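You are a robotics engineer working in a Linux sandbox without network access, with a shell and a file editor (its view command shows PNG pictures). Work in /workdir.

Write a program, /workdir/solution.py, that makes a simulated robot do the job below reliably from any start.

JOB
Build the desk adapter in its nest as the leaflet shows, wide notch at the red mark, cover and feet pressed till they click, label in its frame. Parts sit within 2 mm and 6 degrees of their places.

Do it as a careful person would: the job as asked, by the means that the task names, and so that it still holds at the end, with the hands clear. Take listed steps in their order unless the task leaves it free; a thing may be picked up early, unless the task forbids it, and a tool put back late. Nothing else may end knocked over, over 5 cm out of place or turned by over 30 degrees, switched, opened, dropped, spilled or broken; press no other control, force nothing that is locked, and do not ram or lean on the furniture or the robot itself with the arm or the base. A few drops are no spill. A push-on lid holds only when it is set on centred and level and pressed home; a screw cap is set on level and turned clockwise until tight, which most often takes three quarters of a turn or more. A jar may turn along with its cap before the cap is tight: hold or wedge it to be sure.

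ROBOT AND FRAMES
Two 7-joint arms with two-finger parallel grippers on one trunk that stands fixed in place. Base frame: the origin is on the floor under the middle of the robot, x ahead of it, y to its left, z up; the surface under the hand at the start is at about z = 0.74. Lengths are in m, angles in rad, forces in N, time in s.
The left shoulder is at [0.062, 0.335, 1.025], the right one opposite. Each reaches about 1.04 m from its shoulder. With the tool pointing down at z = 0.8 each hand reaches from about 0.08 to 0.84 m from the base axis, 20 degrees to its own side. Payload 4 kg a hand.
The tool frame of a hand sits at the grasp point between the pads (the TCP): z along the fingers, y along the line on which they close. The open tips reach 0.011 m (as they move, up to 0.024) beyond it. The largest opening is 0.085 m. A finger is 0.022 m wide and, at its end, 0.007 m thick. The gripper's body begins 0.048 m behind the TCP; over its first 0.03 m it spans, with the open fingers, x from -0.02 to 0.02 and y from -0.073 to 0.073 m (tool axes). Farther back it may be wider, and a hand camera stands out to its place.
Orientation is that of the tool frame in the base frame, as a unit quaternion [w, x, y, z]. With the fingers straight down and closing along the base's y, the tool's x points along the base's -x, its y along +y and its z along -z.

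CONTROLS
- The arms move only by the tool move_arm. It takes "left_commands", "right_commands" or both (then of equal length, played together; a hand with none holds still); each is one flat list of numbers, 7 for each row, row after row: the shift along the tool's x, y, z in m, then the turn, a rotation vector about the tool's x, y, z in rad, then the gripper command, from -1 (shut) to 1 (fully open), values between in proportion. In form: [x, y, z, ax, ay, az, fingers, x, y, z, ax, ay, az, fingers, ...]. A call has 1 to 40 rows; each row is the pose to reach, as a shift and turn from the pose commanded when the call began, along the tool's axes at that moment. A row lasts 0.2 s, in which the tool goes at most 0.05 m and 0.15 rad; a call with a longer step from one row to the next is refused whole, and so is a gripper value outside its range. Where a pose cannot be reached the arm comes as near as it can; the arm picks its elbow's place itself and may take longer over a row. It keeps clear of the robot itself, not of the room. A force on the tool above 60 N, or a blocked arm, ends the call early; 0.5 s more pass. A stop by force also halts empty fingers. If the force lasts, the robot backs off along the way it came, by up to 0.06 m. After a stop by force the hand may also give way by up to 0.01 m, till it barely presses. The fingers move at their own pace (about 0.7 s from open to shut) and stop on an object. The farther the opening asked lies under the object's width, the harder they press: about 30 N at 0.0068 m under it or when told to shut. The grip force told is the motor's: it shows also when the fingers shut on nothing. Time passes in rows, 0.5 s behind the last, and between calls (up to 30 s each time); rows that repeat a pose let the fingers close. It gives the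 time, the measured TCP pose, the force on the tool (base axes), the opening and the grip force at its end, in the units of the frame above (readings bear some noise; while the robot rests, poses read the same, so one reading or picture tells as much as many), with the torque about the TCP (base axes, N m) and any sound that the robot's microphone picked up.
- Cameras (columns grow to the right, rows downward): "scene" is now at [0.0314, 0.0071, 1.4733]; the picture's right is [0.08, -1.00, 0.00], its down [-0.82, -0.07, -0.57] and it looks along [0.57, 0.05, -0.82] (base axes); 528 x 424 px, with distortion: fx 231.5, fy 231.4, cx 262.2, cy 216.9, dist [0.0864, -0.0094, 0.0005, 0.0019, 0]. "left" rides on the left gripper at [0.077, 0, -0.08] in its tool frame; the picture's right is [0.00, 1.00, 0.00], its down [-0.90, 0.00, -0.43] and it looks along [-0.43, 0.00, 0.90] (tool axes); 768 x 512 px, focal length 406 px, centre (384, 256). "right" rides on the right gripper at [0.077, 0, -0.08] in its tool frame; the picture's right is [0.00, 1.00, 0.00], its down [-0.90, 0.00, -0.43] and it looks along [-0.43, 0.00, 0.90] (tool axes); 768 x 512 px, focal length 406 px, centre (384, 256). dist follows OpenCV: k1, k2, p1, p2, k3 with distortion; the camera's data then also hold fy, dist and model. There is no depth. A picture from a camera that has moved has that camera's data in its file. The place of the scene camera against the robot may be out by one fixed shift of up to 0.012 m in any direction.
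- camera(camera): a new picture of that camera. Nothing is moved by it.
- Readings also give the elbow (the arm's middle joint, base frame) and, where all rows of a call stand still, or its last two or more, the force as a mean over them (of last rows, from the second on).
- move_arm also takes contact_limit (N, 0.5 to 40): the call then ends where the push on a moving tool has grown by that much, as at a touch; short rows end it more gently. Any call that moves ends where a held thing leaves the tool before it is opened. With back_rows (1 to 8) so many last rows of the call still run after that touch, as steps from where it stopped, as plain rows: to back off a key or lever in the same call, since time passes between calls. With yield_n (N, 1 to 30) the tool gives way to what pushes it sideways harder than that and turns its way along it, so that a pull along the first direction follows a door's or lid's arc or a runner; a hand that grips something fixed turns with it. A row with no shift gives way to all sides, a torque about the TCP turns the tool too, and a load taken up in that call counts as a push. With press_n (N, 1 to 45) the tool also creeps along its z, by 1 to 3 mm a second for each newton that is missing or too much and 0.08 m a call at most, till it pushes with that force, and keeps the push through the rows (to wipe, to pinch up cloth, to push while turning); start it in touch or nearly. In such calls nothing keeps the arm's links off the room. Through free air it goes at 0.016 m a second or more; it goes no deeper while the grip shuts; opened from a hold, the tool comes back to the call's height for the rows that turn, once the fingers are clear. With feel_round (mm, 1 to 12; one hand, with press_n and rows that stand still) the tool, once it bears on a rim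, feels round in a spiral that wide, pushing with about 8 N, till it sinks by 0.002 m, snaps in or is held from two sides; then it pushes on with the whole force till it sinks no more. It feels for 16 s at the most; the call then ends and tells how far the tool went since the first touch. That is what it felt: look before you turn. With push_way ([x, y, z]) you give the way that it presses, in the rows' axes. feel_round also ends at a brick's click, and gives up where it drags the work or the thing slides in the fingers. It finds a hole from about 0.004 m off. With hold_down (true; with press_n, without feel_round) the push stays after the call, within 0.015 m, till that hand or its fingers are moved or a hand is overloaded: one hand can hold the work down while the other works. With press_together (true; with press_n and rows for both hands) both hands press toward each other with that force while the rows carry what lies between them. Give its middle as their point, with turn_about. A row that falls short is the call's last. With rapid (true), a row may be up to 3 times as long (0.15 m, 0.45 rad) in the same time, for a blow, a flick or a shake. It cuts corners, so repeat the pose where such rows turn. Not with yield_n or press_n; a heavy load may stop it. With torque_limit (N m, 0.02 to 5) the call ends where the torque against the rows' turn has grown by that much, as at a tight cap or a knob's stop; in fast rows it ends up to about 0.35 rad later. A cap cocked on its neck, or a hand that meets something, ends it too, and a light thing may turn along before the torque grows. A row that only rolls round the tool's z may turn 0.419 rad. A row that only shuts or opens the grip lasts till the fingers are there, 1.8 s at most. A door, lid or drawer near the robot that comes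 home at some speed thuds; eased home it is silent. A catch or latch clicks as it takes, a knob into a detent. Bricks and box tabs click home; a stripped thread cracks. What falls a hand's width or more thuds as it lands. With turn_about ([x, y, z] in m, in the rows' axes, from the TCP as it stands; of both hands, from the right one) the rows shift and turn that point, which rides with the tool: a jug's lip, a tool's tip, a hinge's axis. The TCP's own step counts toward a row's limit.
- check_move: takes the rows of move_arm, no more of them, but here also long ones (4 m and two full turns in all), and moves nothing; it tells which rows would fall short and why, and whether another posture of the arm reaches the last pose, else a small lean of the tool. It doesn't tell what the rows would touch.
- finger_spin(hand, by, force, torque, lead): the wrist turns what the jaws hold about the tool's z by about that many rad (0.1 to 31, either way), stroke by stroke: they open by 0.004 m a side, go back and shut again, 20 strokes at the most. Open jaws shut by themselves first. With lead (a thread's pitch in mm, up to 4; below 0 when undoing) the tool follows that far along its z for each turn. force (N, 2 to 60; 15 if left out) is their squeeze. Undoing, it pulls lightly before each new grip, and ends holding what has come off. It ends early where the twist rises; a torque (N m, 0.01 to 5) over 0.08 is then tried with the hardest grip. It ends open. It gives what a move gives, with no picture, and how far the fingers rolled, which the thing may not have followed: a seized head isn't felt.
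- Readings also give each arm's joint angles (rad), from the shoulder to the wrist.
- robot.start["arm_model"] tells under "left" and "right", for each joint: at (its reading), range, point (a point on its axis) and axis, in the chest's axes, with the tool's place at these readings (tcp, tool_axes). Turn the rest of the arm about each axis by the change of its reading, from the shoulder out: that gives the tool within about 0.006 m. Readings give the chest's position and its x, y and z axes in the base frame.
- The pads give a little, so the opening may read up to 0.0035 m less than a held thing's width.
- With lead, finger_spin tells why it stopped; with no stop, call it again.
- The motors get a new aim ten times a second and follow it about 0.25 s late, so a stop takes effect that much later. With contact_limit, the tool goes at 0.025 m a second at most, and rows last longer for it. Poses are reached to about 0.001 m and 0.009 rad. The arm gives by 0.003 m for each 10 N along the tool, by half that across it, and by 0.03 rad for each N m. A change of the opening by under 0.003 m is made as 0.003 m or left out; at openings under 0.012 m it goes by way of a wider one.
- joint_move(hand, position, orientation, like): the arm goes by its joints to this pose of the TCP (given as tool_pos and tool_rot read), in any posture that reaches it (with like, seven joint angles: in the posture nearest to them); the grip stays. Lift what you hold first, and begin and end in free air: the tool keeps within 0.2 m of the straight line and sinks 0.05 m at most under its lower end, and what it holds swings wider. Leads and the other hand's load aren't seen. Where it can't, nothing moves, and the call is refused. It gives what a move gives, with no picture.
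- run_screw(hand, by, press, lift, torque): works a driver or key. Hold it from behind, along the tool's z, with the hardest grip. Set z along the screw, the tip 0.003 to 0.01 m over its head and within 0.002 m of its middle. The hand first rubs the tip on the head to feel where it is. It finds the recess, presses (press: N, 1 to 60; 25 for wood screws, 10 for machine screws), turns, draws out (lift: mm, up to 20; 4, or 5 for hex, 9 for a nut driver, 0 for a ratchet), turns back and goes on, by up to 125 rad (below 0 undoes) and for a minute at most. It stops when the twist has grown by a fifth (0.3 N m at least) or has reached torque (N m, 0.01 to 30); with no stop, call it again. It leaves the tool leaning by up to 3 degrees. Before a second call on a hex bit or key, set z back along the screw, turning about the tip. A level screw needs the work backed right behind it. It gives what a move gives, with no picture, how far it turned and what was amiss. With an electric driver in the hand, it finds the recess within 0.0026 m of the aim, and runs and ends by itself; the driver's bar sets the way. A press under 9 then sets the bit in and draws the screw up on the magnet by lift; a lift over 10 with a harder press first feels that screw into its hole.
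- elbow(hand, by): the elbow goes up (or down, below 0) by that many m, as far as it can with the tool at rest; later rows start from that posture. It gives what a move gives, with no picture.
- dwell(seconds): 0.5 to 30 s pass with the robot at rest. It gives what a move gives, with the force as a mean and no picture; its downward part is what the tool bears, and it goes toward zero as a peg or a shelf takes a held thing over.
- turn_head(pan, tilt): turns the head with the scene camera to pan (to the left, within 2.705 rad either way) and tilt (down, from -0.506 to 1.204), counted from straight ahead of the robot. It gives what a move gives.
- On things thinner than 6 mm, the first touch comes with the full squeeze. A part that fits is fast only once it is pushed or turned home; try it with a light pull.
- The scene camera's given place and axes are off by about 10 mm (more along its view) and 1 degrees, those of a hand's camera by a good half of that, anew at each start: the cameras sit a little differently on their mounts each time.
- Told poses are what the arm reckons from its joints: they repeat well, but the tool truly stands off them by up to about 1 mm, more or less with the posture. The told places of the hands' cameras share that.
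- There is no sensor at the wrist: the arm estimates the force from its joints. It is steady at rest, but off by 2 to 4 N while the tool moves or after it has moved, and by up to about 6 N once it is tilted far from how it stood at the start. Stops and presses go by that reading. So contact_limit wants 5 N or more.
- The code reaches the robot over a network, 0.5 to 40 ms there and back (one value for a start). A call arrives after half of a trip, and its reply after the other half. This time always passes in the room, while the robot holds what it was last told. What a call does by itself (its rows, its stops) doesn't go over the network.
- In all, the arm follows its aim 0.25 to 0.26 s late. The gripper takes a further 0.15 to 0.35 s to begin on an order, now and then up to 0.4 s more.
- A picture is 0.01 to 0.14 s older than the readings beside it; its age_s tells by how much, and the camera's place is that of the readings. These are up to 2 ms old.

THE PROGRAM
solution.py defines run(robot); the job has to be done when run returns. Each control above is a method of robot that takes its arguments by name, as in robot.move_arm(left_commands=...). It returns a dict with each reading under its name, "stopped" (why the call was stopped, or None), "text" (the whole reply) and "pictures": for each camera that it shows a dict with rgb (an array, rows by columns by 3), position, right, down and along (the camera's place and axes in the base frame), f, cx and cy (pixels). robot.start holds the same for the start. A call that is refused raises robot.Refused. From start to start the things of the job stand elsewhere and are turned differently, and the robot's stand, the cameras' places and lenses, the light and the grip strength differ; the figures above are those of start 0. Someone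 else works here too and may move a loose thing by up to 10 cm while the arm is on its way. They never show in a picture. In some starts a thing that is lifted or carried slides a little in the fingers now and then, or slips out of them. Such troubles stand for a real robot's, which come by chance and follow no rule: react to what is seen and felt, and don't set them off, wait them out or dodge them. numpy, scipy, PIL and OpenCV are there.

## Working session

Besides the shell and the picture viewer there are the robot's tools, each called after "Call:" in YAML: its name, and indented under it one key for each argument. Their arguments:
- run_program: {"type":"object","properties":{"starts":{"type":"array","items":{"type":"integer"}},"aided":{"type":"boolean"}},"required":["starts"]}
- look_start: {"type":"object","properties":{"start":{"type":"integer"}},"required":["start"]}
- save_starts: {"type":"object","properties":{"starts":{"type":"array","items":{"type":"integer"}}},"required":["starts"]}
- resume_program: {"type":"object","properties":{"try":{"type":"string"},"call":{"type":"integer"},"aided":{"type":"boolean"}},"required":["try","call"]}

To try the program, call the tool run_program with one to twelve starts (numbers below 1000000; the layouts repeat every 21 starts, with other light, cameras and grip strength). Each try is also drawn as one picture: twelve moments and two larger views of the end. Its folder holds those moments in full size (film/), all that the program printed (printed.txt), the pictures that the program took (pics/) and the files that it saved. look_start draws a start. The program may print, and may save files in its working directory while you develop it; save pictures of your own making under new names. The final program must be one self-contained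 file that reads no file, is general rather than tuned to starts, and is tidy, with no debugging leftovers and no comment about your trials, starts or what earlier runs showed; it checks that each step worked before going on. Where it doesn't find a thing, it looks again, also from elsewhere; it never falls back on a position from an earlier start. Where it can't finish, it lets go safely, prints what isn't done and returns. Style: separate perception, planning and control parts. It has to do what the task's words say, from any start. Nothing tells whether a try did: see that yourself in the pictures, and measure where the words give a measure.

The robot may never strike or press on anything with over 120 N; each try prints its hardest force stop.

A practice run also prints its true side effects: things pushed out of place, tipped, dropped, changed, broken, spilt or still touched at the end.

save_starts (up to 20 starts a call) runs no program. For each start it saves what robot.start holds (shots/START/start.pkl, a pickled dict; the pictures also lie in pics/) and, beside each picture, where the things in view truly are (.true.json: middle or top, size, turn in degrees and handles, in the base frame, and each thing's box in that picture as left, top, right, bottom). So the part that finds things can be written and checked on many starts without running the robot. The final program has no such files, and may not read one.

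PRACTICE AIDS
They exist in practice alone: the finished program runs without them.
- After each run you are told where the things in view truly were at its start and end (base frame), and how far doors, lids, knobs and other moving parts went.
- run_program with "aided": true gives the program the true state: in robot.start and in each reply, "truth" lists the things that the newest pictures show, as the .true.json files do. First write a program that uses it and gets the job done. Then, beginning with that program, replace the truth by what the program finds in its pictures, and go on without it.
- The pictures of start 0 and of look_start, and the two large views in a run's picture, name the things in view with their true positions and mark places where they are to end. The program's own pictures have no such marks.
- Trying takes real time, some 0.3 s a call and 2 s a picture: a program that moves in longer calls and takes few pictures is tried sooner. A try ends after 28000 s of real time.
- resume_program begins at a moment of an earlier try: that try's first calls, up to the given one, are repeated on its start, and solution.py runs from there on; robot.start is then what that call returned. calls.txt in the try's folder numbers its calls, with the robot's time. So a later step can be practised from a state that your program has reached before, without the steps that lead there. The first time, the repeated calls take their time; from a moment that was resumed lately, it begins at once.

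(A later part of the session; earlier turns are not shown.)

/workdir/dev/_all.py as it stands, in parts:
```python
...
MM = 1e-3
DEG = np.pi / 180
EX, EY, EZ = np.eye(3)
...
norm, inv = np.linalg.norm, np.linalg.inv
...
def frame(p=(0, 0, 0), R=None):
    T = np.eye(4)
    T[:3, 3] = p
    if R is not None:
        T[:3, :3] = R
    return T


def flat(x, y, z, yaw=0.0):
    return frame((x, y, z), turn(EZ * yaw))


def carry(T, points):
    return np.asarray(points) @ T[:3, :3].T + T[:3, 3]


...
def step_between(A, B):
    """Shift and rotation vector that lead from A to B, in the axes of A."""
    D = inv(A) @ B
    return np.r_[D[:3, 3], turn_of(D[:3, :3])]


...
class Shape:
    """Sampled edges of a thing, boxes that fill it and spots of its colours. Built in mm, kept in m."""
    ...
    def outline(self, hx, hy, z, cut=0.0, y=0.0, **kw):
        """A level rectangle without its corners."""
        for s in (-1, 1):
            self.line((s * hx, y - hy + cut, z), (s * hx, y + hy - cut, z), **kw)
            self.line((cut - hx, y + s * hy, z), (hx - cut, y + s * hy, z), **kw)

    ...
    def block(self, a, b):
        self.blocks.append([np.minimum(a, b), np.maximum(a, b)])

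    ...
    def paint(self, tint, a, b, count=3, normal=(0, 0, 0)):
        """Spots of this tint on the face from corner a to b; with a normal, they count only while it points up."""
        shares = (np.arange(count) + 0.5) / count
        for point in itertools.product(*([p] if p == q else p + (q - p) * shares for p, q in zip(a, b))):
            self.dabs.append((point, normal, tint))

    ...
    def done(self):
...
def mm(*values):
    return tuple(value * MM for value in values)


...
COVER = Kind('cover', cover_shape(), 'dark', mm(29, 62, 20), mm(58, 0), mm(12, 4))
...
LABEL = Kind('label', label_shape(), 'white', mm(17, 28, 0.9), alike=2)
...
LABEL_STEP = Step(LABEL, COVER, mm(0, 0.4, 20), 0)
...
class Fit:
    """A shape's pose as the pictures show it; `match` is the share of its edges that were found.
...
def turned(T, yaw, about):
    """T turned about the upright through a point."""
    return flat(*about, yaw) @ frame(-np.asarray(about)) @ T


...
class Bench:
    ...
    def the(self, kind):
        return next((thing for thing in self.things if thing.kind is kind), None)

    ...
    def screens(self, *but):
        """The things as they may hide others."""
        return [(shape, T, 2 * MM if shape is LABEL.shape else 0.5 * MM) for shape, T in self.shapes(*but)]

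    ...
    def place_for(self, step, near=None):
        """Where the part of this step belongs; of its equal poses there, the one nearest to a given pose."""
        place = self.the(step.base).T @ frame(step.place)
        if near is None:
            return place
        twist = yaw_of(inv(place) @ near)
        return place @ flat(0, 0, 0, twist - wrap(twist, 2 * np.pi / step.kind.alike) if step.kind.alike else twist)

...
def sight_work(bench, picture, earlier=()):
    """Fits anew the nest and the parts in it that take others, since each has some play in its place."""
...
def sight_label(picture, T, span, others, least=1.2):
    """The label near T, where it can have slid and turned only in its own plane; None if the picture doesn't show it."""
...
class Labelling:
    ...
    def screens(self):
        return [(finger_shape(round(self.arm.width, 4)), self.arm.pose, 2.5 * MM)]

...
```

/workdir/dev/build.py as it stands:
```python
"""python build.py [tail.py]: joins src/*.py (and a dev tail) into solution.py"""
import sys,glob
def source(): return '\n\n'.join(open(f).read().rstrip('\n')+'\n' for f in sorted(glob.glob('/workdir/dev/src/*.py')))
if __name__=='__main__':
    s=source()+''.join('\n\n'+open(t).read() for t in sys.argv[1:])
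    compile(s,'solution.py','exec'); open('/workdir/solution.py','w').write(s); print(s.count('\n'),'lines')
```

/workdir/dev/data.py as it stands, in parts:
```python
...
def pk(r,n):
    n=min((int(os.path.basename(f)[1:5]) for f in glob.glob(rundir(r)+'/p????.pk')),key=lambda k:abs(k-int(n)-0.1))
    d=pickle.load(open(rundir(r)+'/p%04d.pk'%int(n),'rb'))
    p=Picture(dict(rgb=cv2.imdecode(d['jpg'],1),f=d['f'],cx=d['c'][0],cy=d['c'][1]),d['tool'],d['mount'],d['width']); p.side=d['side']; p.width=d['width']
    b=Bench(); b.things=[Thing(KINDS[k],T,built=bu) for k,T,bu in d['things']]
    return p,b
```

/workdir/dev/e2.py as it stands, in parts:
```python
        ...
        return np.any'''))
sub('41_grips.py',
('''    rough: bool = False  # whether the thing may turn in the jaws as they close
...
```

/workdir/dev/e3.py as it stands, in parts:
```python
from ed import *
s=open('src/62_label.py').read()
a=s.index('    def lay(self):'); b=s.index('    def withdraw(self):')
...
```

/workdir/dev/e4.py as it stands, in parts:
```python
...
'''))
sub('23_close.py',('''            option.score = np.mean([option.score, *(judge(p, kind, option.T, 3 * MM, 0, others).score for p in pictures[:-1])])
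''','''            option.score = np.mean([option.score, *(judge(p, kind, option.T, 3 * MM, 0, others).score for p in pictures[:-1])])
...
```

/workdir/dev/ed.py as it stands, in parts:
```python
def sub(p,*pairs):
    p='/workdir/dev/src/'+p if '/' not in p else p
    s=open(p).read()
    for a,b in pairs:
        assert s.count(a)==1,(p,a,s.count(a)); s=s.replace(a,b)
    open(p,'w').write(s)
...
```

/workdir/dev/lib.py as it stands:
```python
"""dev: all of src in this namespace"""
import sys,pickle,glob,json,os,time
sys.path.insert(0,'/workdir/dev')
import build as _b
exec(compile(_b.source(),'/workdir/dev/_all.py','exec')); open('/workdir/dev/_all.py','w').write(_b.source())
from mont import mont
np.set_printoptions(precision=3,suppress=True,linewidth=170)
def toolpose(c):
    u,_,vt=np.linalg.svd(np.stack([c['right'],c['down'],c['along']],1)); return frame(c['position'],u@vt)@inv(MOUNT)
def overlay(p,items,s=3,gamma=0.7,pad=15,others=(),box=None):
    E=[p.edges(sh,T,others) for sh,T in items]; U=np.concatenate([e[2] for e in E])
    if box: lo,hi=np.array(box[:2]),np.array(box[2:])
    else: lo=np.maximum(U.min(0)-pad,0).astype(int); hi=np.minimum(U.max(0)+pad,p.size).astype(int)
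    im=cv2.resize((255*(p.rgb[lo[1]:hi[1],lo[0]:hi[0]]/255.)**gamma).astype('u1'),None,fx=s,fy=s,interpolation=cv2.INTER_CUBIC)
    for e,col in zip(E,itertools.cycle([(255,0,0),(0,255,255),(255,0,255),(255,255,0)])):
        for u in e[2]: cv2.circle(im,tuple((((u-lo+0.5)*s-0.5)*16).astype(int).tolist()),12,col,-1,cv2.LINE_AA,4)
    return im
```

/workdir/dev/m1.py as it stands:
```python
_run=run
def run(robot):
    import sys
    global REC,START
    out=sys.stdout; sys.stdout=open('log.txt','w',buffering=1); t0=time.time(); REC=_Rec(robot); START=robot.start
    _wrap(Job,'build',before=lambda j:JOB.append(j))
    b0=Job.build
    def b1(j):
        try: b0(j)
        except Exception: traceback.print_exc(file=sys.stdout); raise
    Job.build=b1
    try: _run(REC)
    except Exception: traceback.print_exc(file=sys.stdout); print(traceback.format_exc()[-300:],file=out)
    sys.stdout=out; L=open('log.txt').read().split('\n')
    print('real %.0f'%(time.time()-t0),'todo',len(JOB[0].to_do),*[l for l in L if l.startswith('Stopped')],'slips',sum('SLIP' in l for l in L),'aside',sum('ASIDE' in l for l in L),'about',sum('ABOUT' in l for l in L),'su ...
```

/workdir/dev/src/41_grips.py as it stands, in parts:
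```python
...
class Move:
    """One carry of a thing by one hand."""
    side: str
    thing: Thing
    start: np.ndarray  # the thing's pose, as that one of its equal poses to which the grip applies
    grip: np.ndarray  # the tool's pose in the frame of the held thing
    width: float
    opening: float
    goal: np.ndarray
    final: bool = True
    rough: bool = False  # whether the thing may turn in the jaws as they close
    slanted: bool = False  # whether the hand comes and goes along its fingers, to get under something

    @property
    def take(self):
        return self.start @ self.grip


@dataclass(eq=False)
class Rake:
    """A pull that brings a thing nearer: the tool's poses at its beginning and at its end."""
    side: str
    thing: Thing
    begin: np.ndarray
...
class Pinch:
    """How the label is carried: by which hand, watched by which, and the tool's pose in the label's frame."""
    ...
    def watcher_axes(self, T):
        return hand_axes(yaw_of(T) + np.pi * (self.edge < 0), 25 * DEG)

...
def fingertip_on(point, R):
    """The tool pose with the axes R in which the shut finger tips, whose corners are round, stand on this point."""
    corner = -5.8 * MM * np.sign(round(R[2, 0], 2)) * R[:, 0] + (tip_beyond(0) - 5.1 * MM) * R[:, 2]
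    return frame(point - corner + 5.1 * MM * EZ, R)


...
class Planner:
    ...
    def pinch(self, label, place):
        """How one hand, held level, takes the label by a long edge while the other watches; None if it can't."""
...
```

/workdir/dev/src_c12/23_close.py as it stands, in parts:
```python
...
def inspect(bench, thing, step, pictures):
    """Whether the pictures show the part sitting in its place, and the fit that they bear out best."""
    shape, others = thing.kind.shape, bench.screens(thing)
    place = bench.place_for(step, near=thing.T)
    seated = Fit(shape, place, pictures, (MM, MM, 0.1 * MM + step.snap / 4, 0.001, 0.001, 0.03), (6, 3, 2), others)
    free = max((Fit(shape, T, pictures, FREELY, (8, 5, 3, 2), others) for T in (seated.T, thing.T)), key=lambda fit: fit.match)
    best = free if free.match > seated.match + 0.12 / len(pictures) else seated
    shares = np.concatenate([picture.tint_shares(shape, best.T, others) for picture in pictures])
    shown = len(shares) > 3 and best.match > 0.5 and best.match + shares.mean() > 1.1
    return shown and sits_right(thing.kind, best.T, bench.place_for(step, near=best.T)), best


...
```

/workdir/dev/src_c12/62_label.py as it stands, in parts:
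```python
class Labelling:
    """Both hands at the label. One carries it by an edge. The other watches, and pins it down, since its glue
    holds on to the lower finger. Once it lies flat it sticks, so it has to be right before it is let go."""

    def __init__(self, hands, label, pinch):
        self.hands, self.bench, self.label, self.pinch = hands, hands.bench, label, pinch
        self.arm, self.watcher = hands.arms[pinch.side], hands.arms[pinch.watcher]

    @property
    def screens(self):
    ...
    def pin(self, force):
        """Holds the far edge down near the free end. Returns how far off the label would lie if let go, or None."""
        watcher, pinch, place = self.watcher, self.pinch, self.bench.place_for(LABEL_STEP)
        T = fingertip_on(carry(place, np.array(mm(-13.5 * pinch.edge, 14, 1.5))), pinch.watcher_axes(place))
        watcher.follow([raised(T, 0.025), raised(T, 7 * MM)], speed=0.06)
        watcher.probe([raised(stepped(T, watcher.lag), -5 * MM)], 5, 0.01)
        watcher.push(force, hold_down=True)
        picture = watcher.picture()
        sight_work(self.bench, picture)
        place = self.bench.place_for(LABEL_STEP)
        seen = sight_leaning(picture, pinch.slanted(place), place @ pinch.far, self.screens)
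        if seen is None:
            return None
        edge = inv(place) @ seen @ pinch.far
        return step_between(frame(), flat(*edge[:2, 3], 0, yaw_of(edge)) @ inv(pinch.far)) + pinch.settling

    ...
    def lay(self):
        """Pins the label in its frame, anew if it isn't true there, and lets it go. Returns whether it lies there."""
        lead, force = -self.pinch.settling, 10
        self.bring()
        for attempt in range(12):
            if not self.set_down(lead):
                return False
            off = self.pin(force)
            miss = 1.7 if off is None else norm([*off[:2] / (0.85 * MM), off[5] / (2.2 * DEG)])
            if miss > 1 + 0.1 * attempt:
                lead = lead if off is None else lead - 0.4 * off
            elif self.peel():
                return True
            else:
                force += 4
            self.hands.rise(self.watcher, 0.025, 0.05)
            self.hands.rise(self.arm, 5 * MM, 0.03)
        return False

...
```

View /workdir/dev/v.png

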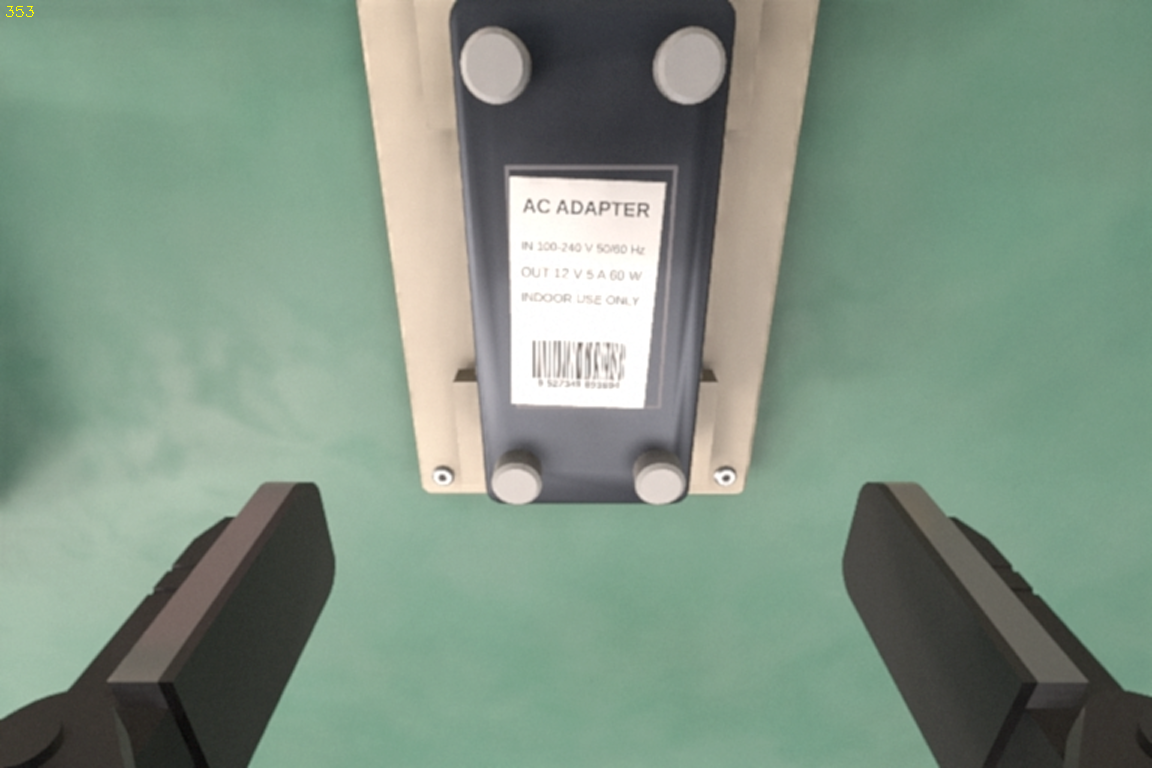

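```bash
cd /workdir/dev; cat > t44.py <<'EOF'
from data import *
np.set_printoptions(precision=2,suppress=True,linewidth=150)
st=lambda s:np.r_[s[:3]*1e3,s[3:]/DEG]
s=Shape(0.7); s.outline(19,30.3,20,0.5); s.block((-1,-1,0),(1,1,1)); s.paint('dark',(0,0,0),(1,1,0)); FR=s.done()
def meas(r,n):
    p,b=pk(r,n); sight_work(b,p); t=b.the(LABEL); others=b.screens(t); C=b.the(COVER).T
    L=sight_label(p,C@frame(mm(0,0,20)),3*MM,others)
    f=Fit(FR,C,[p],(MM,MM,.005*MM,1e-4,1e-4,.02),(3,2),[(LABEL.shape,L,.3*MM)])
    return st(step_between(C,L))[[0,1,5]],st(step_between(C,f.T))[[0,1,5]],f.match,st(step_between(f.T,L))[[0,1,5]]
for r,n in [('64.225',353),('64.225',355),('64.225',357)]+[('62.%d'%k,9999) for k in range(210,216)]+[('63.%d'%k,9999) for k in range(216,222)]+[('64.%d'%k,9999) for k in (222,223,224,226,227)]+[('61.203',9999)]:
    a,f,m,d=meas(r,n); print(r,n,'label-cover',a,'frame-cover',f,'m%.2f'%m,'label-frame',d,'%.2f'%norm(d[:2]))
EOF
python t44.py
```

```text
64.225 353 label-cover [-1.72 -0.76 -2.17] frame-cover [ 0.07  0.02 -0.05] m0.75 label-frame [-1.79 -0.79 -2.11] 1.96
64.225 355 label-cover [-2.03 -0.96 -2.16] frame-cover [0.19 0.08 0.1 ] m0.87 label-frame [-2.22 -1.04 -2.26] 2.45
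64.225 357 label-cover [-0.61 -1.   -2.09] frame-cover [0.91 0.03 0.01] m0.84 label-frame [-1.52 -1.02 -2.1 ] 1.83
62.210 9999 label-cover [-0.43  0.3  -0.71] frame-cover [ 0.19 -0.04  0.28] m0.62 label-frame [-0.62  0.35 -0.99] 0.72
62.211 9999 label-cover [-0.22 -0.04 -1.27] frame-cover [-0.01 -0.02 -0.04] m0.60 label-frame [-0.21 -0.02 -1.24] 0.21
62.212 9999 label-cover [-0.08  0.1   0.31] frame-cover [ 0.06 -0.05  0.12] m0.64 label-frame [-0.14  0.15  0.18] 0.21
62.213 9999 label-cover [-0.74 -0.23 -2.64] frame-cover [ 0.02 -0.   -0.04] m0.73 label-frame [-0.76 -0.23 -2.6 ] 0.79
62.214 9999 label-cover [-0.1  -0.14  0.4 ] frame-cover [ 0.05 -0.13 -0.04] m0.80 label-frame [-0.15 -0.01  0.45] 0.15
62.215 9999 label-cover [-0.98  0.19 -0.53] frame-cover [0.19 0.04 0.18] m0.60 label-frame [-1.17  0.16 -0.72] 1.18
63.216 9999 label-cover [-0.03 -0.5  -1.15] frame-cover [ 0.06 -0.1  -0.03] m0.71 label-frame [-0.08 -0.4  -1.12] 0.41
63.217 9999 label-cover [-0.53 -0.77  1.18] frame-cover [-0.02 -0.02 -0.15] m0.58 label-frame [-0.51 -0.75  1.33] 0.91
63.218 9999 label-cover [ 0.09 -0.25 -0.65] frame-cover [ 0.02 -0.12 -0.1 ] m0.76 label-frame [ 0.08 -0.13 -0.55] 0.15
63.219 9999 label-cover [ 0.51  0.03 -0.01] frame-cover [ 0.03  0.03 -0.01] m0.92 label-frame [0.48 0.   0.  ] 0.48
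63.220 9999 label-cover [ 0.01  0.15 -0.72] frame-cover [0.07 0.05 0.09] m0.71 label-frame [-0.06  0.1  -0.81] 0.12
63.221 9999 label-cover [0.06 1.26 1.55] frame-cover [0.03 0.15 0.08] m0.73 label-frame [0.03 1.11 1.48] 1.11
64.222 9999 label-cover [-0.78  0.17 -0.94] frame-cover [ 0.05 -0.06  0.17] m0.77 label-frame [-0.83  0.23 -1.1 ] 0.86
64.223 9999 label-cover [-0.3   0.91  0.4 ] frame-cover [ 0.06 -0.04 -0.08] m0.90 label-frame [-0.36  0.95  0.48] 1.02
64.224 9999 label-cover [-0.76  0.19 -1.57] frame-cover [0.04 0.02 0.04] m0.76 label-frame [-0.81  0.16 -1.61] 0.82
64.226 9999 label-cover [0.04 0.88 0.57] frame-cover [ 0.03 -0.07  0.01] m0.88 label-frame [0.01 0.95 0.56] 0.95
64.227 9999 label-cover [-0.3  -0.19 -1.8 ] frame-cover [ 0.07 -0.13  0.03] m0.63 label-frame [-0.37 -0.06 -1.83] 0.37
61.203 9999 label-cover [-1.55 -0.73 -3.28] frame-cover [ 0.01 -0.03  0.06] m0.90 label-frame [-1.56 -0.7  -3.34] 1.71
```

```bash
cd /workdir/dev; python - <<'EOF'
from ed import *
sub('41_grips.py',('''    @property
    def settling(self):
        """The step by which the pinned label swivels as its held end falls flat."""
        return np.r_[np.zeros(5), -1.2 * DEG * self.edge]
''','''    @property
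    def spot(self):
        """Where the label is pinned: at the far edge near the free end, in its own frame."""
        return np.array(mm(-13.5 * self.edge, 14, 1.5))

    @property
    def settling(self):
        """The step by which the label swivels about the pin as its held end falls flat."""
        return step_between(frame(), turned(frame(), -1.3 * DEG * self.edge, self.spot))
'''))
sub('62_label.py',
('''        """Holds the far edge down near the free end. Returns how far off the label would lie if let go, or None."""''',
 '''        """Holds the label down with a finger tip. Returns how far off it would lie if let go, or None."""'''),
("fingertip_on(carry(place, np.array(mm(-13.5 * pinch.edge, 14, 1.5))), pinch.watcher_axes(place))","fingertip_on(carry(place, pinch.spot), pinch.watcher_axes(place))"),
("        lead, force = -self.pinch.settling, 10\n","        lead, force = -self.pinch.settling - PIN_DRAG, 10\n"),
('''            miss = 1.7 if off is None else norm([*off[:2] / (0.85 * MM), off[5] / (2.2 * DEG)])
            if miss > 1 + 0.1 * attempt:
                lead = lead if off is None else lead - 0.4 * off
''','''            miss = 1.7 if off is None else norm([*off[:2] / (0.65 * MM), off[5] / (2.2 * DEG)])
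            if miss > 1 + 0.1 * attempt:
                lead = lead if off is None else lead - 0.3 * off / max(1, miss / 1.5)
'''),
("class Labelling:\n","PIN_DRAG = np.r_[0.45 * MM * EY, np.zeros(3)]  # the step by which the pin draws the label toward its free end\n\n\nclass Labelling:\n"))
sub('23_close.py',('''    place = bench.place_for(step, near=thing.T)
    seated = Fit(shape, place, pictures,''','''    place = bench.place_for(step, near=thing.T)
    if thing.kind is LABEL and (seen := sight_label(pictures[-1], place, 3 * MM, others)) is not None:
        place = seen  # a fit from the middle could take the frame's lines for the label's edges
    seated = Fit(shape, place, pictures,'''))
EOF
cat > t45.py <<'EOF'
from data import *
np.set_printoptions(precision=2,suppress=True,linewidth=150)
st=lambda s:np.r_[s[:3]*1e3,s[3:]/DEG]
print(st(Pinch('r','l',frame(),1.).settling),st(Pinch('r','l',frame(),-1.).settling))
for r,n in [('64.225',353),('64.225',355),('61.203',9999),('64.222',9999),('62.213',9999),('63.221',9999),('63.218',9999)]:
    p,b=pk(r,n); sight_work(b,p); t=b.the(LABEL); t.T=b.place_for(LABEL_STEP); ok,f=inspect(b,t,LABEL_STEP,[p]); print(r,ok,st(step_between(b.place_for(LABEL_STEP),f.T)),f.match)
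EOF
python t45.py; sed -n '/def lay/,/return False$/p' src/62_label.py; tail -22 src/62_label.py | head -16
```

```text
[-0.32 -0.3   0.    0.    0.   -1.3 ] [ 0.32 -0.3   0.    0.    0.    1.3 ]
64.225 False [-1.72 -1.15  0.07 -0.01 -0.03 -2.17] 0.9806281731462717
64.225 False [-2.11 -1.37  0.18 -0.03 -0.38 -2.15] 0.9625124924510033
61.203 False [-1.56 -1.13  0.02 -0.01 -0.09 -3.28] 0.9875179610963181
64.222 True [-0.78 -0.24 -0.06  0.    0.01 -0.94] 0.9833138875104985
62.213 True [-0.74 -0.66 -0.11  0.09  0.   -2.63] 0.9846193622041368
63.221 True [ 0.06  0.82 -0.1   0.09 -0.    1.55] 0.9732378187000605
63.218 True [ 0.08 -0.7  -0.18  0.25  0.02 -0.64] 0.9596719176561117
    def lay(self):
        """Pins the label in its frame, anew if it isn't true there, and lets it go. Returns whether it lies there."""
        lead, force = -self.pinch.settling - PIN_DRAG, 10
        self.bring()
        for attempt in range(12):
            if not self.set_down(lead):
                return False
        self.bring()
        for attempt in range(12):
            if not self.set_down(lead):
                return False
            off = self.pin(force)
            miss = 1.7 if off is None else norm([*off[:2] / (0.65 * MM), off[5] / (2.2 * DEG)])
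            if miss > 1 + 0.1 * attempt:
                lead = lead if off is None else lead - 0.3 * off / max(1, miss / 1.5)
            elif self.peel():
                return True
            else:
                force += 4
            self.hands.rise(self.watcher, 0.025, 0.05)
            self.hands.rise(self.arm, 5 * MM, 0.03)
        return False
```

```bash
cd /workdir/dev; python build.py tail.py hooks.py m1.py
```

```text
2658 lines
```

Call:
run_program:
  starts: [228,229,230,231,232,233]

```text
start 228: the program ran to its end; ended at 995 s after 537 calls; force stops 0; side effects: none; picture: runs/065_start228/film.png
truly, at the start (base frame, m): lower shell middle [0.706, -0.058, 0.749], turned -36.0 degrees; shield channel middle [0.525, -0.211, 0.752], turned -153.0 degrees; finished circuit board middle [0.682, -0.21, 0.75], turned -100.0 degrees; grey inlet middle [0.48, 0.045, 0.752], turned -28.0 degrees; orange output block middle [0.691, -0.281, 0.752], turned 115.0 degrees; blue thermal pad middle [0.742, 0.193, 0.759], turned -94.0 degrees; copper shield can middle [0.79, 0.103, 0.752], turned -175.0 degrees; rating label middle [0.501, 0.372, 0.816], turned -92.0 degrees; desk adapter cover middle [0.538, 0.226, 0.75], turned -122.0 degrees; rubber foot middle [0.494, 0.143, 0.746], turned -61.0 degrees; rubber foot middle [0.783, 0.346, 0.746], turned -63.0 degrees; rubber foot middle [0.673, 0.152, 0.746], turned -137.0 degrees; rubber foot middle [0.688, 0.355, 0.746], turned -77.0 degrees; label feeder middle [0.556, 0.37, 0.777], turned -92.0 degrees; mains inlet middle [0.582, 0.508, 0.758], turned -90.0 degrees; brown capacitor middle [0.646, 0.521, 0.764], turned -90.0 degrees
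truly, at the end (base frame, m): lower shell middle [0.661, 0.085, 0.761], turned -90.0 degrees; grey inlet middle [0.714, 0.084, 0.767], turned -90.0 degrees; rating label middle [0.661, 0.085, 0.791], turned -90.0 degrees; desk adapter cover middle [0.661, 0.085, 0.78], turned -90.0 degrees; rubber foot middle [0.71, 0.066, 0.793], turned 73.0 degrees; rubber foot middle [0.709, 0.104, 0.793], turned -150.0 degrees; rubber foot middle [0.612, 0.065, 0.793], turned 57.0 degrees; rubber foot middle [0.611, 0.103, 0.793], turned -168.0 degrees; label feeder middle [0.556, 0.37, 0.777], turned -92.0 degrees; mains inlet middle [0.582, 0.508, 0.758], turned -90.0 degrees; blue film capacitor middle [0.582, 0.598, 0.757], turned -90.0 degrees; brown capacitor middle [0.646, 0.521, 0.764], turned -90.0 degrees; pink parts holder middle [0.65, 0.553, 0.745], turned -90.0 degrees; yellow transformer middle [0.712, 0.515, 0.762], turned -90.0 degrees; heat sink middle [0.712, 0.595, 0.762], turned -90.0 degrees
real 1372 todo 0 slips 0 aside 0 about 3 surveys 2

start 229: the program ran to its end; ended at 559 s after 371 calls; force stops 0; side effects: none; picture: runs/065_start229/film.png
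truly, at the start (base frame, m): lower shell middle [0.743, -0.14, 0.749], turned 170.0 degrees; shield channel middle [0.726, -0.297, 0.752], turned -149.0 degrees; finished circuit board middle [0.472, -0.152, 0.75], turned 86.0 degrees; grey inlet middle [0.778, -0.02, 0.752], turned 4.0 degrees; orange output block middle [0.611, -0.25, 0.752], turned 2.0 degrees; blue thermal pad middle [0.736, 0.132, 0.759], turned -100.0 degrees; copper shield can middle [0.464, -0.04, 0.752], turned -70.0 degrees; rating label middle [0.584, 0.325, 0.816], turned -81.0 degrees; desk adapter cover middle [0.47, 0.131, 0.75], turned 138.0 degrees; rubber foot middle [0.573, 0.183, 0.746], turned -173.0 degrees; rubber foot middle [0.86, 0.3, 0.746], turned -154.0 degrees; rubber foot middle [0.659, 0.191, 0.746], turned -2.0 degrees; rubber foot middle [0.456, 0.253, 0.746], turned 98.0 degrees; label feeder middle [0.639, 0.334, 0.777], turned -81.0 degrees; mains inlet middle [0.582, 0.458, 0.758], turned -90.0 degrees; brown capacitor middle [0.646, 0.471, 0.764], turned -90.0 degrees
truly, at the end (base frame, m): lower shell middle [0.661, 0.034, 0.761], turned -90.0 degrees; rating label middle [0.662, 0.034, 0.791], turned -90.0 degrees; desk adapter cover middle [0.661, 0.034, 0.78], turned -90.0 degrees; rubber foot middle [0.612, 0.053, 0.793], turned 97.0 degrees; rubber foot middle [0.612, 0.015, 0.793], turned 71.0 degrees; rubber foot middle [0.71, 0.015, 0.793], turned 117.0 degrees; rubber foot middle [0.71, 0.053, 0.793], turned 56.0 degrees; mains inlet middle [0.582, 0.458, 0.758], turned -90.0 degrees; green capacitor middle [0.582, 0.503, 0.76], turned -90.0 degrees; blue film capacitor middle [0.582, 0.548, 0.757], turned -90.0 degrees; brown capacitor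 middle [0.646, 0.471, 0.764], turned -90.0 degrees; label feeder middle [0.639, 0.334, 0.777], turned -81.0 degrees; green capacitor middle [0.646, 0.551, 0.76], turned -90.0 degrees; pink parts holder middle [0.65, 0.503, 0.745], turned -90.0 degrees; yellow transformer middle [0.712, 0.465, 0.762], turned -90.0 degrees; heat sink middle [0.712, 0.545, 0.762], turned -90.0 degrees
real 816 todo 0 slips 0 aside 0 about 0 surveys 1

start 230: the program ran to its end; ended at 1024 s after 590 calls; force stops 0; side effects: none; picture: runs/065_start230/film.png
truly, at the start (base frame, m): lower shell middle [0.457, -0.08, 0.749], turned 179.0 degrees; shield channel middle [0.712, -0.194, 0.752], turned -24.0 degrees; finished circuit board middle [0.587, -0.129, 0.75], turned -119.0 degrees; grey inlet middle [0.488, -0.215, 0.752], turned -31.0 degrees; orange output block middle [0.514, -0.275, 0.752], turned -75.0 degrees; blue thermal pad middle [0.715, 0.095, 0.759], turned -90.0 degrees; copper shield can middle [0.45, -0.33, 0.752], turned 86.0 degrees; rating label middle [0.519, 0.273, 0.816], turned -83.0 degrees; desk adapter cover middle [0.433, 0.126, 0.75], turned -61.0 degrees; rubber foot middle [0.551, 0.182, 0.746], turned 8.0 degrees; rubber foot middle [0.589, 0.065, 0.746], turned -39.0 degrees; rubber foot middle [0.6, 0.111, 0.746], turned 174.0 degrees; label feeder middle [0.573, 0.279, 0.777], turned -83.0 degrees; small parts holder middle [0.715, 0.14, 0.749], turned -90.0 degrees; mains inlet middle [0.532, 0.408, 0.758], turned -90.0 degrees; leaflet middle [0.894, -0.02, 0.873], turned -91.0 degrees
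truly, at the end (base frame, m): lower shell middle [0.611, -0.016, 0.761], turned -90.0 degrees; grey inlet middle [0.665, -0.016, 0.767], turned -90.0 degrees; rating label middle [0.61, -0.015, 0.791], turned -91.0 degrees; desk adapter cover middle [0.611, -0.016, 0.78], turned -90.0 degrees; rubber foot middle [0.66, -0.035, 0.793], turned 68.0 degrees; rubber foot middle [0.66, 0.003, 0.793], turned 100.0 degrees; rubber foot middle [0.562, 0.003, 0.793], turned -169.0 degrees; rubber foot middle [0.562, -0.035, 0.793], turned -168.0 degrees; green capacitor middle [0.532, 0.453, 0.76], turned -90.0 degrees; mains inlet middle [0.532, 0.408, 0.758], turned -90.0 degrees; blue film capacitor middle [0.532, 0.498, 0.757], turned -90.0 degrees; brown capacitor middle [0.596, 0.421, 0.764], turned -90.0 degrees; green capacitor middle [0.596, 0.501, 0.76], turned -90.0 degrees; pink parts holder middle [0.6, 0.453, 0.745], turned -90.0 degrees; label feeder middle [0.573, 0.279, 0.777], turned -83.0 degrees; yellow transformer middle [0.662, 0.415, 0.762], turned -90.0 degrees
real 1370 todo 0 slips 4 aside 1 about 5 surveys 1

start 231: the program ran to its end; ended at 519 s after 335 calls; force stops 0; side effects: none; picture: runs/065_start231/film.png
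truly, at the start (base frame, m): lower shell middle [0.424, -0.122, 0.749], turned 119.0 degrees; shield channel middle [0.697, -0.167, 0.752], turned -123.0 degrees; finished circuit board middle [0.403, -0.001, 0.75], turned 62.0 degrees; grey inlet middle [0.737, 0.03, 0.752], turned 7.0 degrees; orange output block middle [0.737, -0.069, 0.752], turned 153.0 degrees; blue thermal pad middle [0.707, 0.192, 0.759], turned -88.0 degrees; copper shield can middle [0.538, -0.197, 0.752], turned 22.0 degrees; rating label middle [0.53, 0.361, 0.816], turned -88.0 degrees; desk adapter cover middle [0.417, 0.137, 0.75], turned 26.0 degrees; rubber foot middle [0.584, 0.255, 0.746], turned -26.0 degrees; rubber foot middle [0.602, -0.016, 0.746], turned 26.0 degrees; rubber foot middle [0.504, 0.225, 0.746], turned -3.0 degrees; rubber foot middle [0.721, 0.37, 0.746], turned -37.0 degrees; label feeder middle [0.585, 0.362, 0.777], turned -88.0 degrees; mains inlet middle [0.532, 0.508, 0.758], turned -90.0 degrees; brown capacitor middle [0.596, 0.521, 0.764], turned -90.0 degrees
truly, at the end (base frame, m): lower shell middle [0.611, 0.084, 0.761], turned -90.0 degrees; grey inlet middle [0.664, 0.084, 0.767], turned -90.0 degrees; rating label middle [0.611, 0.085, 0.791], turned -90.0 degrees; desk adapter cover middle [0.611, 0.084, 0.78], turned -90.0 degrees; rubber foot middle [0.66, 0.065, 0.793], turned -117.0 degrees; rubber foot middle [0.562, 0.104, 0.793], turned -68.0 degrees; rubber foot middle [0.66, 0.103, 0.793], turned -91.0 degrees; rubber foot middle [0.562, 0.066, 0.793], turned -108.0 degrees; mains inlet middle [0.532, 0.508, 0.758], turned -90.0 degrees; green capacitor middle [0.532, 0.553, 0.76], turned -90.0 degrees; label feeder middle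 [0.585, 0.362, 0.777], turned -88.0 degrees; brown capacitor middle [0.596, 0.521, 0.764], turned -90.0 degrees; pink parts holder middle [0.6, 0.553, 0.745], turned -90.0 degrees; yellow transformer middle [0.662, 0.515, 0.762], turned -90.0 degrees; heat sink middle [0.662, 0.595, 0.762], turned -90.0 degrees
real 736 todo 0 slips 0 aside 0 about 0 surveys 1

start 232: the program ran to its end; ended at 617 s after 400 calls; force stops 0; side effects: none; picture: runs/065_start232/film.png
truly, at the start (base frame, m): lower shell middle [0.464, 0.012, 0.749], turned 86.0 degrees; shield channel middle [0.727, -0.187, 0.752], turned 100.0 degrees; finished circuit board middle [0.611, -0.233, 0.75], turned -53.0 degrees; grey inlet middle [0.537, -0.097, 0.752], turned 100.0 degrees; orange output block middle [0.459, -0.258, 0.752], turned 58.0 degrees; blue thermal pad middle [0.747, 0.137, 0.759], turned -87.0 degrees; copper shield can middle [0.759, -0.288, 0.752], turned -133.0 degrees; rating label middle [0.536, 0.276, 0.816], turned -91.0 degrees; desk adapter cover middle [0.613, 0.127, 0.75], turned 93.0 degrees; rubber foot middle [0.688, 0.057, 0.746], turned 3.0 degrees; rubber foot middle [0.781, 0.028, 0.746], turned 50.0 degrees; label feeder middle [0.591, 0.275, 0.777], turned -91.0 degrees; mains inlet middle [0.582, 0.408, 0.758], turned -90.0 degrees; brown capacitor middle [0.646, 0.421, 0.764], turned -90.0 degrees; green capacitor middle [0.582, 0.453, 0.76], turned -90.0 degrees; small parts holder middle [0.744, 0.182, 0.749], turned -87.0 degrees
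truly, at the end (base frame, m): lower shell middle [0.661, -0.014, 0.761], turned -90.0 degrees; rating label middle [0.661, -0.014, 0.791], turned -91.0 degrees; desk adapter cover middle [0.661, -0.014, 0.78], turned -90.0 degrees; rubber foot middle [0.612, 0.005, 0.793], turned 142.0 degrees; rubber foot middle [0.71, -0.033, 0.793], turned 72.0 degrees; rubber foot middle [0.612, -0.033, 0.793], turned -74.0 degrees; rubber foot middle [0.71, 0.005, 0.793], turned 49.0 degrees; green capacitor middle [0.582, 0.453, 0.76], turned -90.0 degrees; mains inlet middle [0.582, 0.408, 0.758], turned -90.0 degrees; blue film capacitor middle [0.582, 0.498, 0.757], turned -90.0 degrees; label feeder middle [0.591, 0.275, 0.777], turned -91.0 degrees; brown capacitor middle [0.646, 0.421, 0.764], turned -90.0 degrees; green capacitor middle [0.646, 0.501, 0.76], turned -90.0 degrees; pink parts holder middle [0.65, 0.453, 0.745], turned -90.0 degrees; yellow transformer middle [0.712, 0.415, 0.762], turned -90.0 degrees; heat sink middle [0.712, 0.495, 0.762], turned -90.0 degrees
real 1381 todo 0 slips 0 aside 0 about 1 surveys 1

start 233: the program ran to its end; ended at 996 s after 508 calls; force stops 0; side effects: none; picture: runs/065_start233/film.png
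truly, at the start (base frame, m): lower shell middle [0.435, 0.061, 0.749], turned 86.0 degrees; shield channel middle [0.526, -0.073, 0.752], turned -93.0 degrees; finished circuit board middle [0.676, -0.043, 0.75], turned 109.0 degrees; grey inlet middle [0.583, -0.135, 0.752], turned 10.0 degrees; orange output block middle [0.586, -0.184, 0.752], turned 134.0 degrees; blue thermal pad middle [0.713, 0.241, 0.759], turned -88.0 degrees; copper shield can middle [0.509, -0.166, 0.752], turned 159.0 degrees; rating label middle [0.536, 0.383, 0.816], turned -95.0 degrees; desk adapter cover middle [0.444, 0.174, 0.75], turned -44.0 degrees; rubber foot middle [0.746, 0.115, 0.746], turned 175.0 degrees; rubber foot middle [0.497, 0.303, 0.746], turned -40.0 degrees; rubber foot middle [0.535, 0.282, 0.746], turned -155.0 degrees; label feeder middle [0.591, 0.379, 0.777], turned -95.0 degrees; small parts holder middle [0.711, 0.286, 0.749], turned -88.0 degrees; mains inlet middle [0.532, 0.508, 0.758], turned -90.0 degrees; brown capacitor middle [0.596, 0.521, 0.764], turned -90.0 degrees
truly, at the end (base frame, m): lower shell middle [0.611, 0.085, 0.761], turned -90.0 degrees; grey inlet middle [0.664, 0.085, 0.767], turned -90.0 degrees; rating label middle [0.611, 0.085, 0.791], turned -90.0 degrees; desk adapter cover middle [0.611, 0.085, 0.78], turned -90.0 degrees; rubber foot middle [0.562, 0.104, 0.793], turned 40.0 degrees; rubber foot middle [0.562, 0.066, 0.793], turned 54.0 degrees; rubber foot middle [0.66, 0.066, 0.793], turned 95.0 degrees; rubber foot middle [0.66, 0.104, 0.793], turned 114.0 degrees; mains inlet middle [0.532, 0.508, 0.758], turned -90.0 degrees; green capacitor middle [0.532, 0.553, 0.76], turned -90.0 degrees; label feeder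 middle [0.591, 0.379, 0.777], turned -95.0 degrees; blue film capacitor middle [0.532, 0.598, 0.757], turned -90.0 degrees; brown capacitor middle [0.596, 0.521, 0.764], turned -90.0 degrees; pink parts holder middle [0.6, 0.553, 0.745], turned -90.0 degrees; yellow transformer middle [0.662, 0.515, 0.762], turned -90.0 degrees; heat sink middle [0.662, 0.595, 0.762], turned -90.0 degrees
real 1432 todo 0 slips 0 aside 0 about 2 surveys 3
```

```bash
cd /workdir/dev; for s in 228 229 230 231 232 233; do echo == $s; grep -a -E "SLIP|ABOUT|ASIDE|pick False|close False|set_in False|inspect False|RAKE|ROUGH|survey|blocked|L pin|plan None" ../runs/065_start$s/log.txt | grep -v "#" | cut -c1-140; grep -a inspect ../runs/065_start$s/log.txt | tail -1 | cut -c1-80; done
```

```text
== 228
  15    29 survey nest [659.24  85.47 739.02] y-90 t0 s0.87 m0.18; feeder [559.57 370.5  739.25] y-92 t0 s0.89 m0.27; cover [538.04 225.7  7
 262   387 pick False w 9.9 foot [672.42 151.71 740.03] y178 t0 s0.86 m0.11
 266   398 plan ('left', 'ROUGH', 'lean -38/-38 roll 0 head -135 open 7')
 274   425 pick False w 6.1 foot [666.22 150.03 741.11] y109 t42 s0.81 m0.11
 280   434 plan ('left', 'ROUGH', 'lean 38/38 roll -0 head 45 open 7')
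 288   459 pick False w 5.6 foot [667.26 148.8  740.92] y114 t42 s0.84 m0.12
 301   483 pick False w 10.9 foot [668.81 148.61 741.01] y-19 t42 s0.77 m1.00
 310   496 plan ('left', 'ROUGH', 'lean -8/-8 roll 0 head 90 open 7')
 316   523 pick False w 20.3 foot [664.9  154.89 746.55] y42 t90 s0.75 m0.04
 332   557 pick False w 10.9 foot [669.5  149.98 739.97] y12 t0 s0.72 m0.01
 340   570 plan ('left', 'ROUGH', 'lean 15/15 roll 0 head -90 open 7')
 348   598 pick False w 6.1 foot [676.59 147.29 746.39] y-108 t90 s0.75 m0.02
 364   620 survey nest [659.38  85.19 739.25] y-90 t0 s0.87 m0.18; feeder [560.02 370.29 739.03] y-92 t0 s0.89 m0.33; foot [669.73 146.28 74
 371   652 plan ('left', 'ROUGH', 'lean -30/-30 roll -0 head -135 open 7')
 379   679 pick False w 6.1 foot [669.81 146.41 746.23] y141 t90 s0.77 m0.05
 384   688 plan ('left', 'ROUGH', 'lean 30/30 roll 0 head 45 open 7')
 393   716 pick False w 6.1 foot [670.8  146.43 746.21] y132 t90 s0.87 m0.19
 400   733 plan ('left', 'ROUGH', 'lean -38/-38 roll -0 head -135 open 7')
 421   779 ABOUT foot [247.1   -0.1  746.45] y-23 t90 s0.74 m0.10
 429   801 ABOUT foot [239.06 -37.01 746.47] y92 t90 s0.68 m0.04
 429   801 close False foot [241.17  -8.89 749.91] y86 t107 s0.49 m0.06
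 439   821 ABOUT foot [464.64  -2.92 746.49] y-79 t90 s0.74 m0.01
 439   821 close False foot [246.55 -36.53 752.02] y41 t180 s0.43 m0.06
 510   938 L pin [-0.42  0.25  0.06] F [-4.8 -0.8  9.7]
 536   992 inspect True [-0.48  0.13 -0.04 -0.02 -0.02 -0.48] m0.98 free [ 0.12 
== 229
  14    24 survey nest [659.93  34.77 739.84] y-90 t0 s0.88 m0.23; feeder [641.87 334.08 738.8 ] y-81 t0 s0.93 m0.18; cover [469.36 130.94 7
 318   476 L pin [-0.91  0.39  1.52] F [-3.5  0.7  9.9]
 331   490 L pin [ 1.84 -1.58 -2.25] F [-4.6  2.  10.6]
 344   504 L pin [-0.34  0.39 -0.06] F [-3.4  0.3  8.9]
 370   556 inspect True [-0.08  0.7  -0.14  0.18  0.    0.42] m0.98 free [-0.59 
== 230
  14    25 survey nest [609.8  -15.16 739.1 ] y-90 t0 s0.87 m0.20; feeder [578.11 278.84 739.57] y-84 t0 s0.85 m0.32; shell [456.78 -79.71 7
 173   269 set_in False click False
 173   269 ASIDE
 188   294 pick False w 21.2 pad [460.24  19.76 739.83] y0 t0 s0.89 m1.00
 270   417 SLIP foot [628.93  46.72 804.29] y-22 t13 s0.80 m0.13
 273   420 ABOUT foot [401.7   41.77 739.98] y-1 t0 s0.83 m1.00; foot [550.19 181.87 739.99] y1 t0 s0.80 m1.00; foot [590.    67.46 740.19] 
 288   462 pick False w 11.6 foot [676.04 125.53 746.56] y-115 t90 s0.78 m0.15
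 342   545 SLIP foot [589.28  63.78 765.09] y-113 t179 s0.77 m0.07
 346   549 ABOUT foot [678.02 125.   746.72] y-114 t90 s0.78 m0.15; foot [591.68  62.01 752.2 ] y140 t180 s0.86 m0.07
 379   624 SLIP foot [676.82 125.67 757.44] y-114 t90 s0.73 m0.09
 384   634 ABOUT foot [464.03  18.75 746.48] y-45 t90 s0.71 m0.07; foot [669.13 122.83 741.25] y145 t42 s0.70 m0.03
 448   742 pick False w 12.0 foot [677.91 123.92 746.64] y-121 t90 s0.72 m0.06
 453   749 plan ('right', 'ROUGH', 'lean -15/-15 roll -0 head 180 open 7')
 464   779 SLIP foot [676.32 124.3  756.81] y-125 t90 s0.86 m0.10
 471   795 ABOUT foot [676.35 121.78 746.47] y-136 t90 s0.79 m0.08
 475   807 plan ('right', 'ROUGH', 'lean -15/-15 roll 0 head 180 open 7')
 493   848 ABOUT foot [465.44  11.35 746.35] y-141 t90 s0.78 m0.15
 563   967 L pin [-0.29 -0.5   0.74] F [-3.4  1.6  9.8]
 589  1020 inspect True [-0.43 -0.34  0.02 -0.07  0.01 -0.9 ] m1.00 free [ 0.05 
== 231
  14    25 survey nest [610.23  83.22 740.  ] y-90 t0 s0.90 m0.23; feeder [589.57 361.37 739.58] y-89 t0 s0.88 m0.33; cover [416.36 136.57 7
 306   460 L pin [-0.34  0.43  0.54] F [-1.3  1.   8.9]
 334   515 inspect True [-0.39  0.38 -0.03 -0.01 -0.02  0.26] m0.99 free [ 0.29 
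== 232
  14    25 survey nest [659.61 -15.64 739.48] y-90 t0 s0.91 m0.13; feeder [595.56 275.06 739.22] y-91 t0 s0.89 m0.32; cover [612.6  126.8  7
 174   268 pick False w 74.4 cover [612.76 127.19 739.35] y-87 t0 s0.90 m0.14
 176   270 ABOUT cover [526.   118.71 738.78] y-87 t0 s0.80 m0.00
 347   534 L pin [-0.41 -0.66  0.28] F [-2.2  1.6  9.2]
 360   548 L pin [ 0.9   0.42 -0.6 ] F [-4.1  0.5 10.2]
 373   562 L pin [ 0.09 -0.07 -1.39] F [-3.2  1.  10. ]
 399   614 inspect True [ 0.19  0.15 -0.08  0.09 -0.01 -0.64] m0.96 free [ 0.21 
== 233
  14    25 survey nest [610.7   84.75 740.22] y-90 t0 s0.89 m0.25; feeder [595.89 378.13 739.46] y-95 t0 s0.91 m0.35; cover [444.49 173.71 7
 264   405 ABOUT foot [811.38 472.58 746.37] y-47 t90 s0.91 m0.09
 264   405 close False foot [757.44 401.24 741.38] y141 t42 s0.10 m0.03
 268   412 plan None
 272   427 plan None
 278   444 plan None
 282   459 plan None
 286   472 plan None
 290   487 plan None
 294   500 plan None
 307   527 survey nest [610.35  84.52 740.19] y-90 t0 s0.89 m0.25; feeder [595.19 377.84 739.26] y-95 t0 s0.90 m0.32; foot [811.37 473.06 74
 312   549 plan None
 316   566 plan None
 320   585 plan None
 324   604 plan None
 330   628 plan None
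 334   645 plan None
 338   662 plan None
 342   680 plan None
 353   707 survey nest [610.35  84.52 740.19] y-90 t0 s0.89 m0.25; feeder [596.04 378.39 739.27] y-95 t0 s0.91 m0.31; foot [800.79 462.24 74
 358   735 plan ('left', 'ROUGH', 'lean -30/-30 roll 0 head -150 open 7')
 376   777 ABOUT foot [456.3    5.97 746.45] y30 t90 s0.85 m0.16
 455   914 L pin [-0.14  0.77  0.72] F [-4.8 -0.9  9.7]
 468   927 L pin [ 0.23  0.74 -0.09] F [-4.8  0.9  9.4]
 481   942 L pin [ 0.02 -0.23 -0.04] F [-6.1  0.8  9.6]
 507   992 inspect True [ 0.15  0.21 -0.03  0.05 -0.   -0.37] m0.98 free [ 0.25 
```

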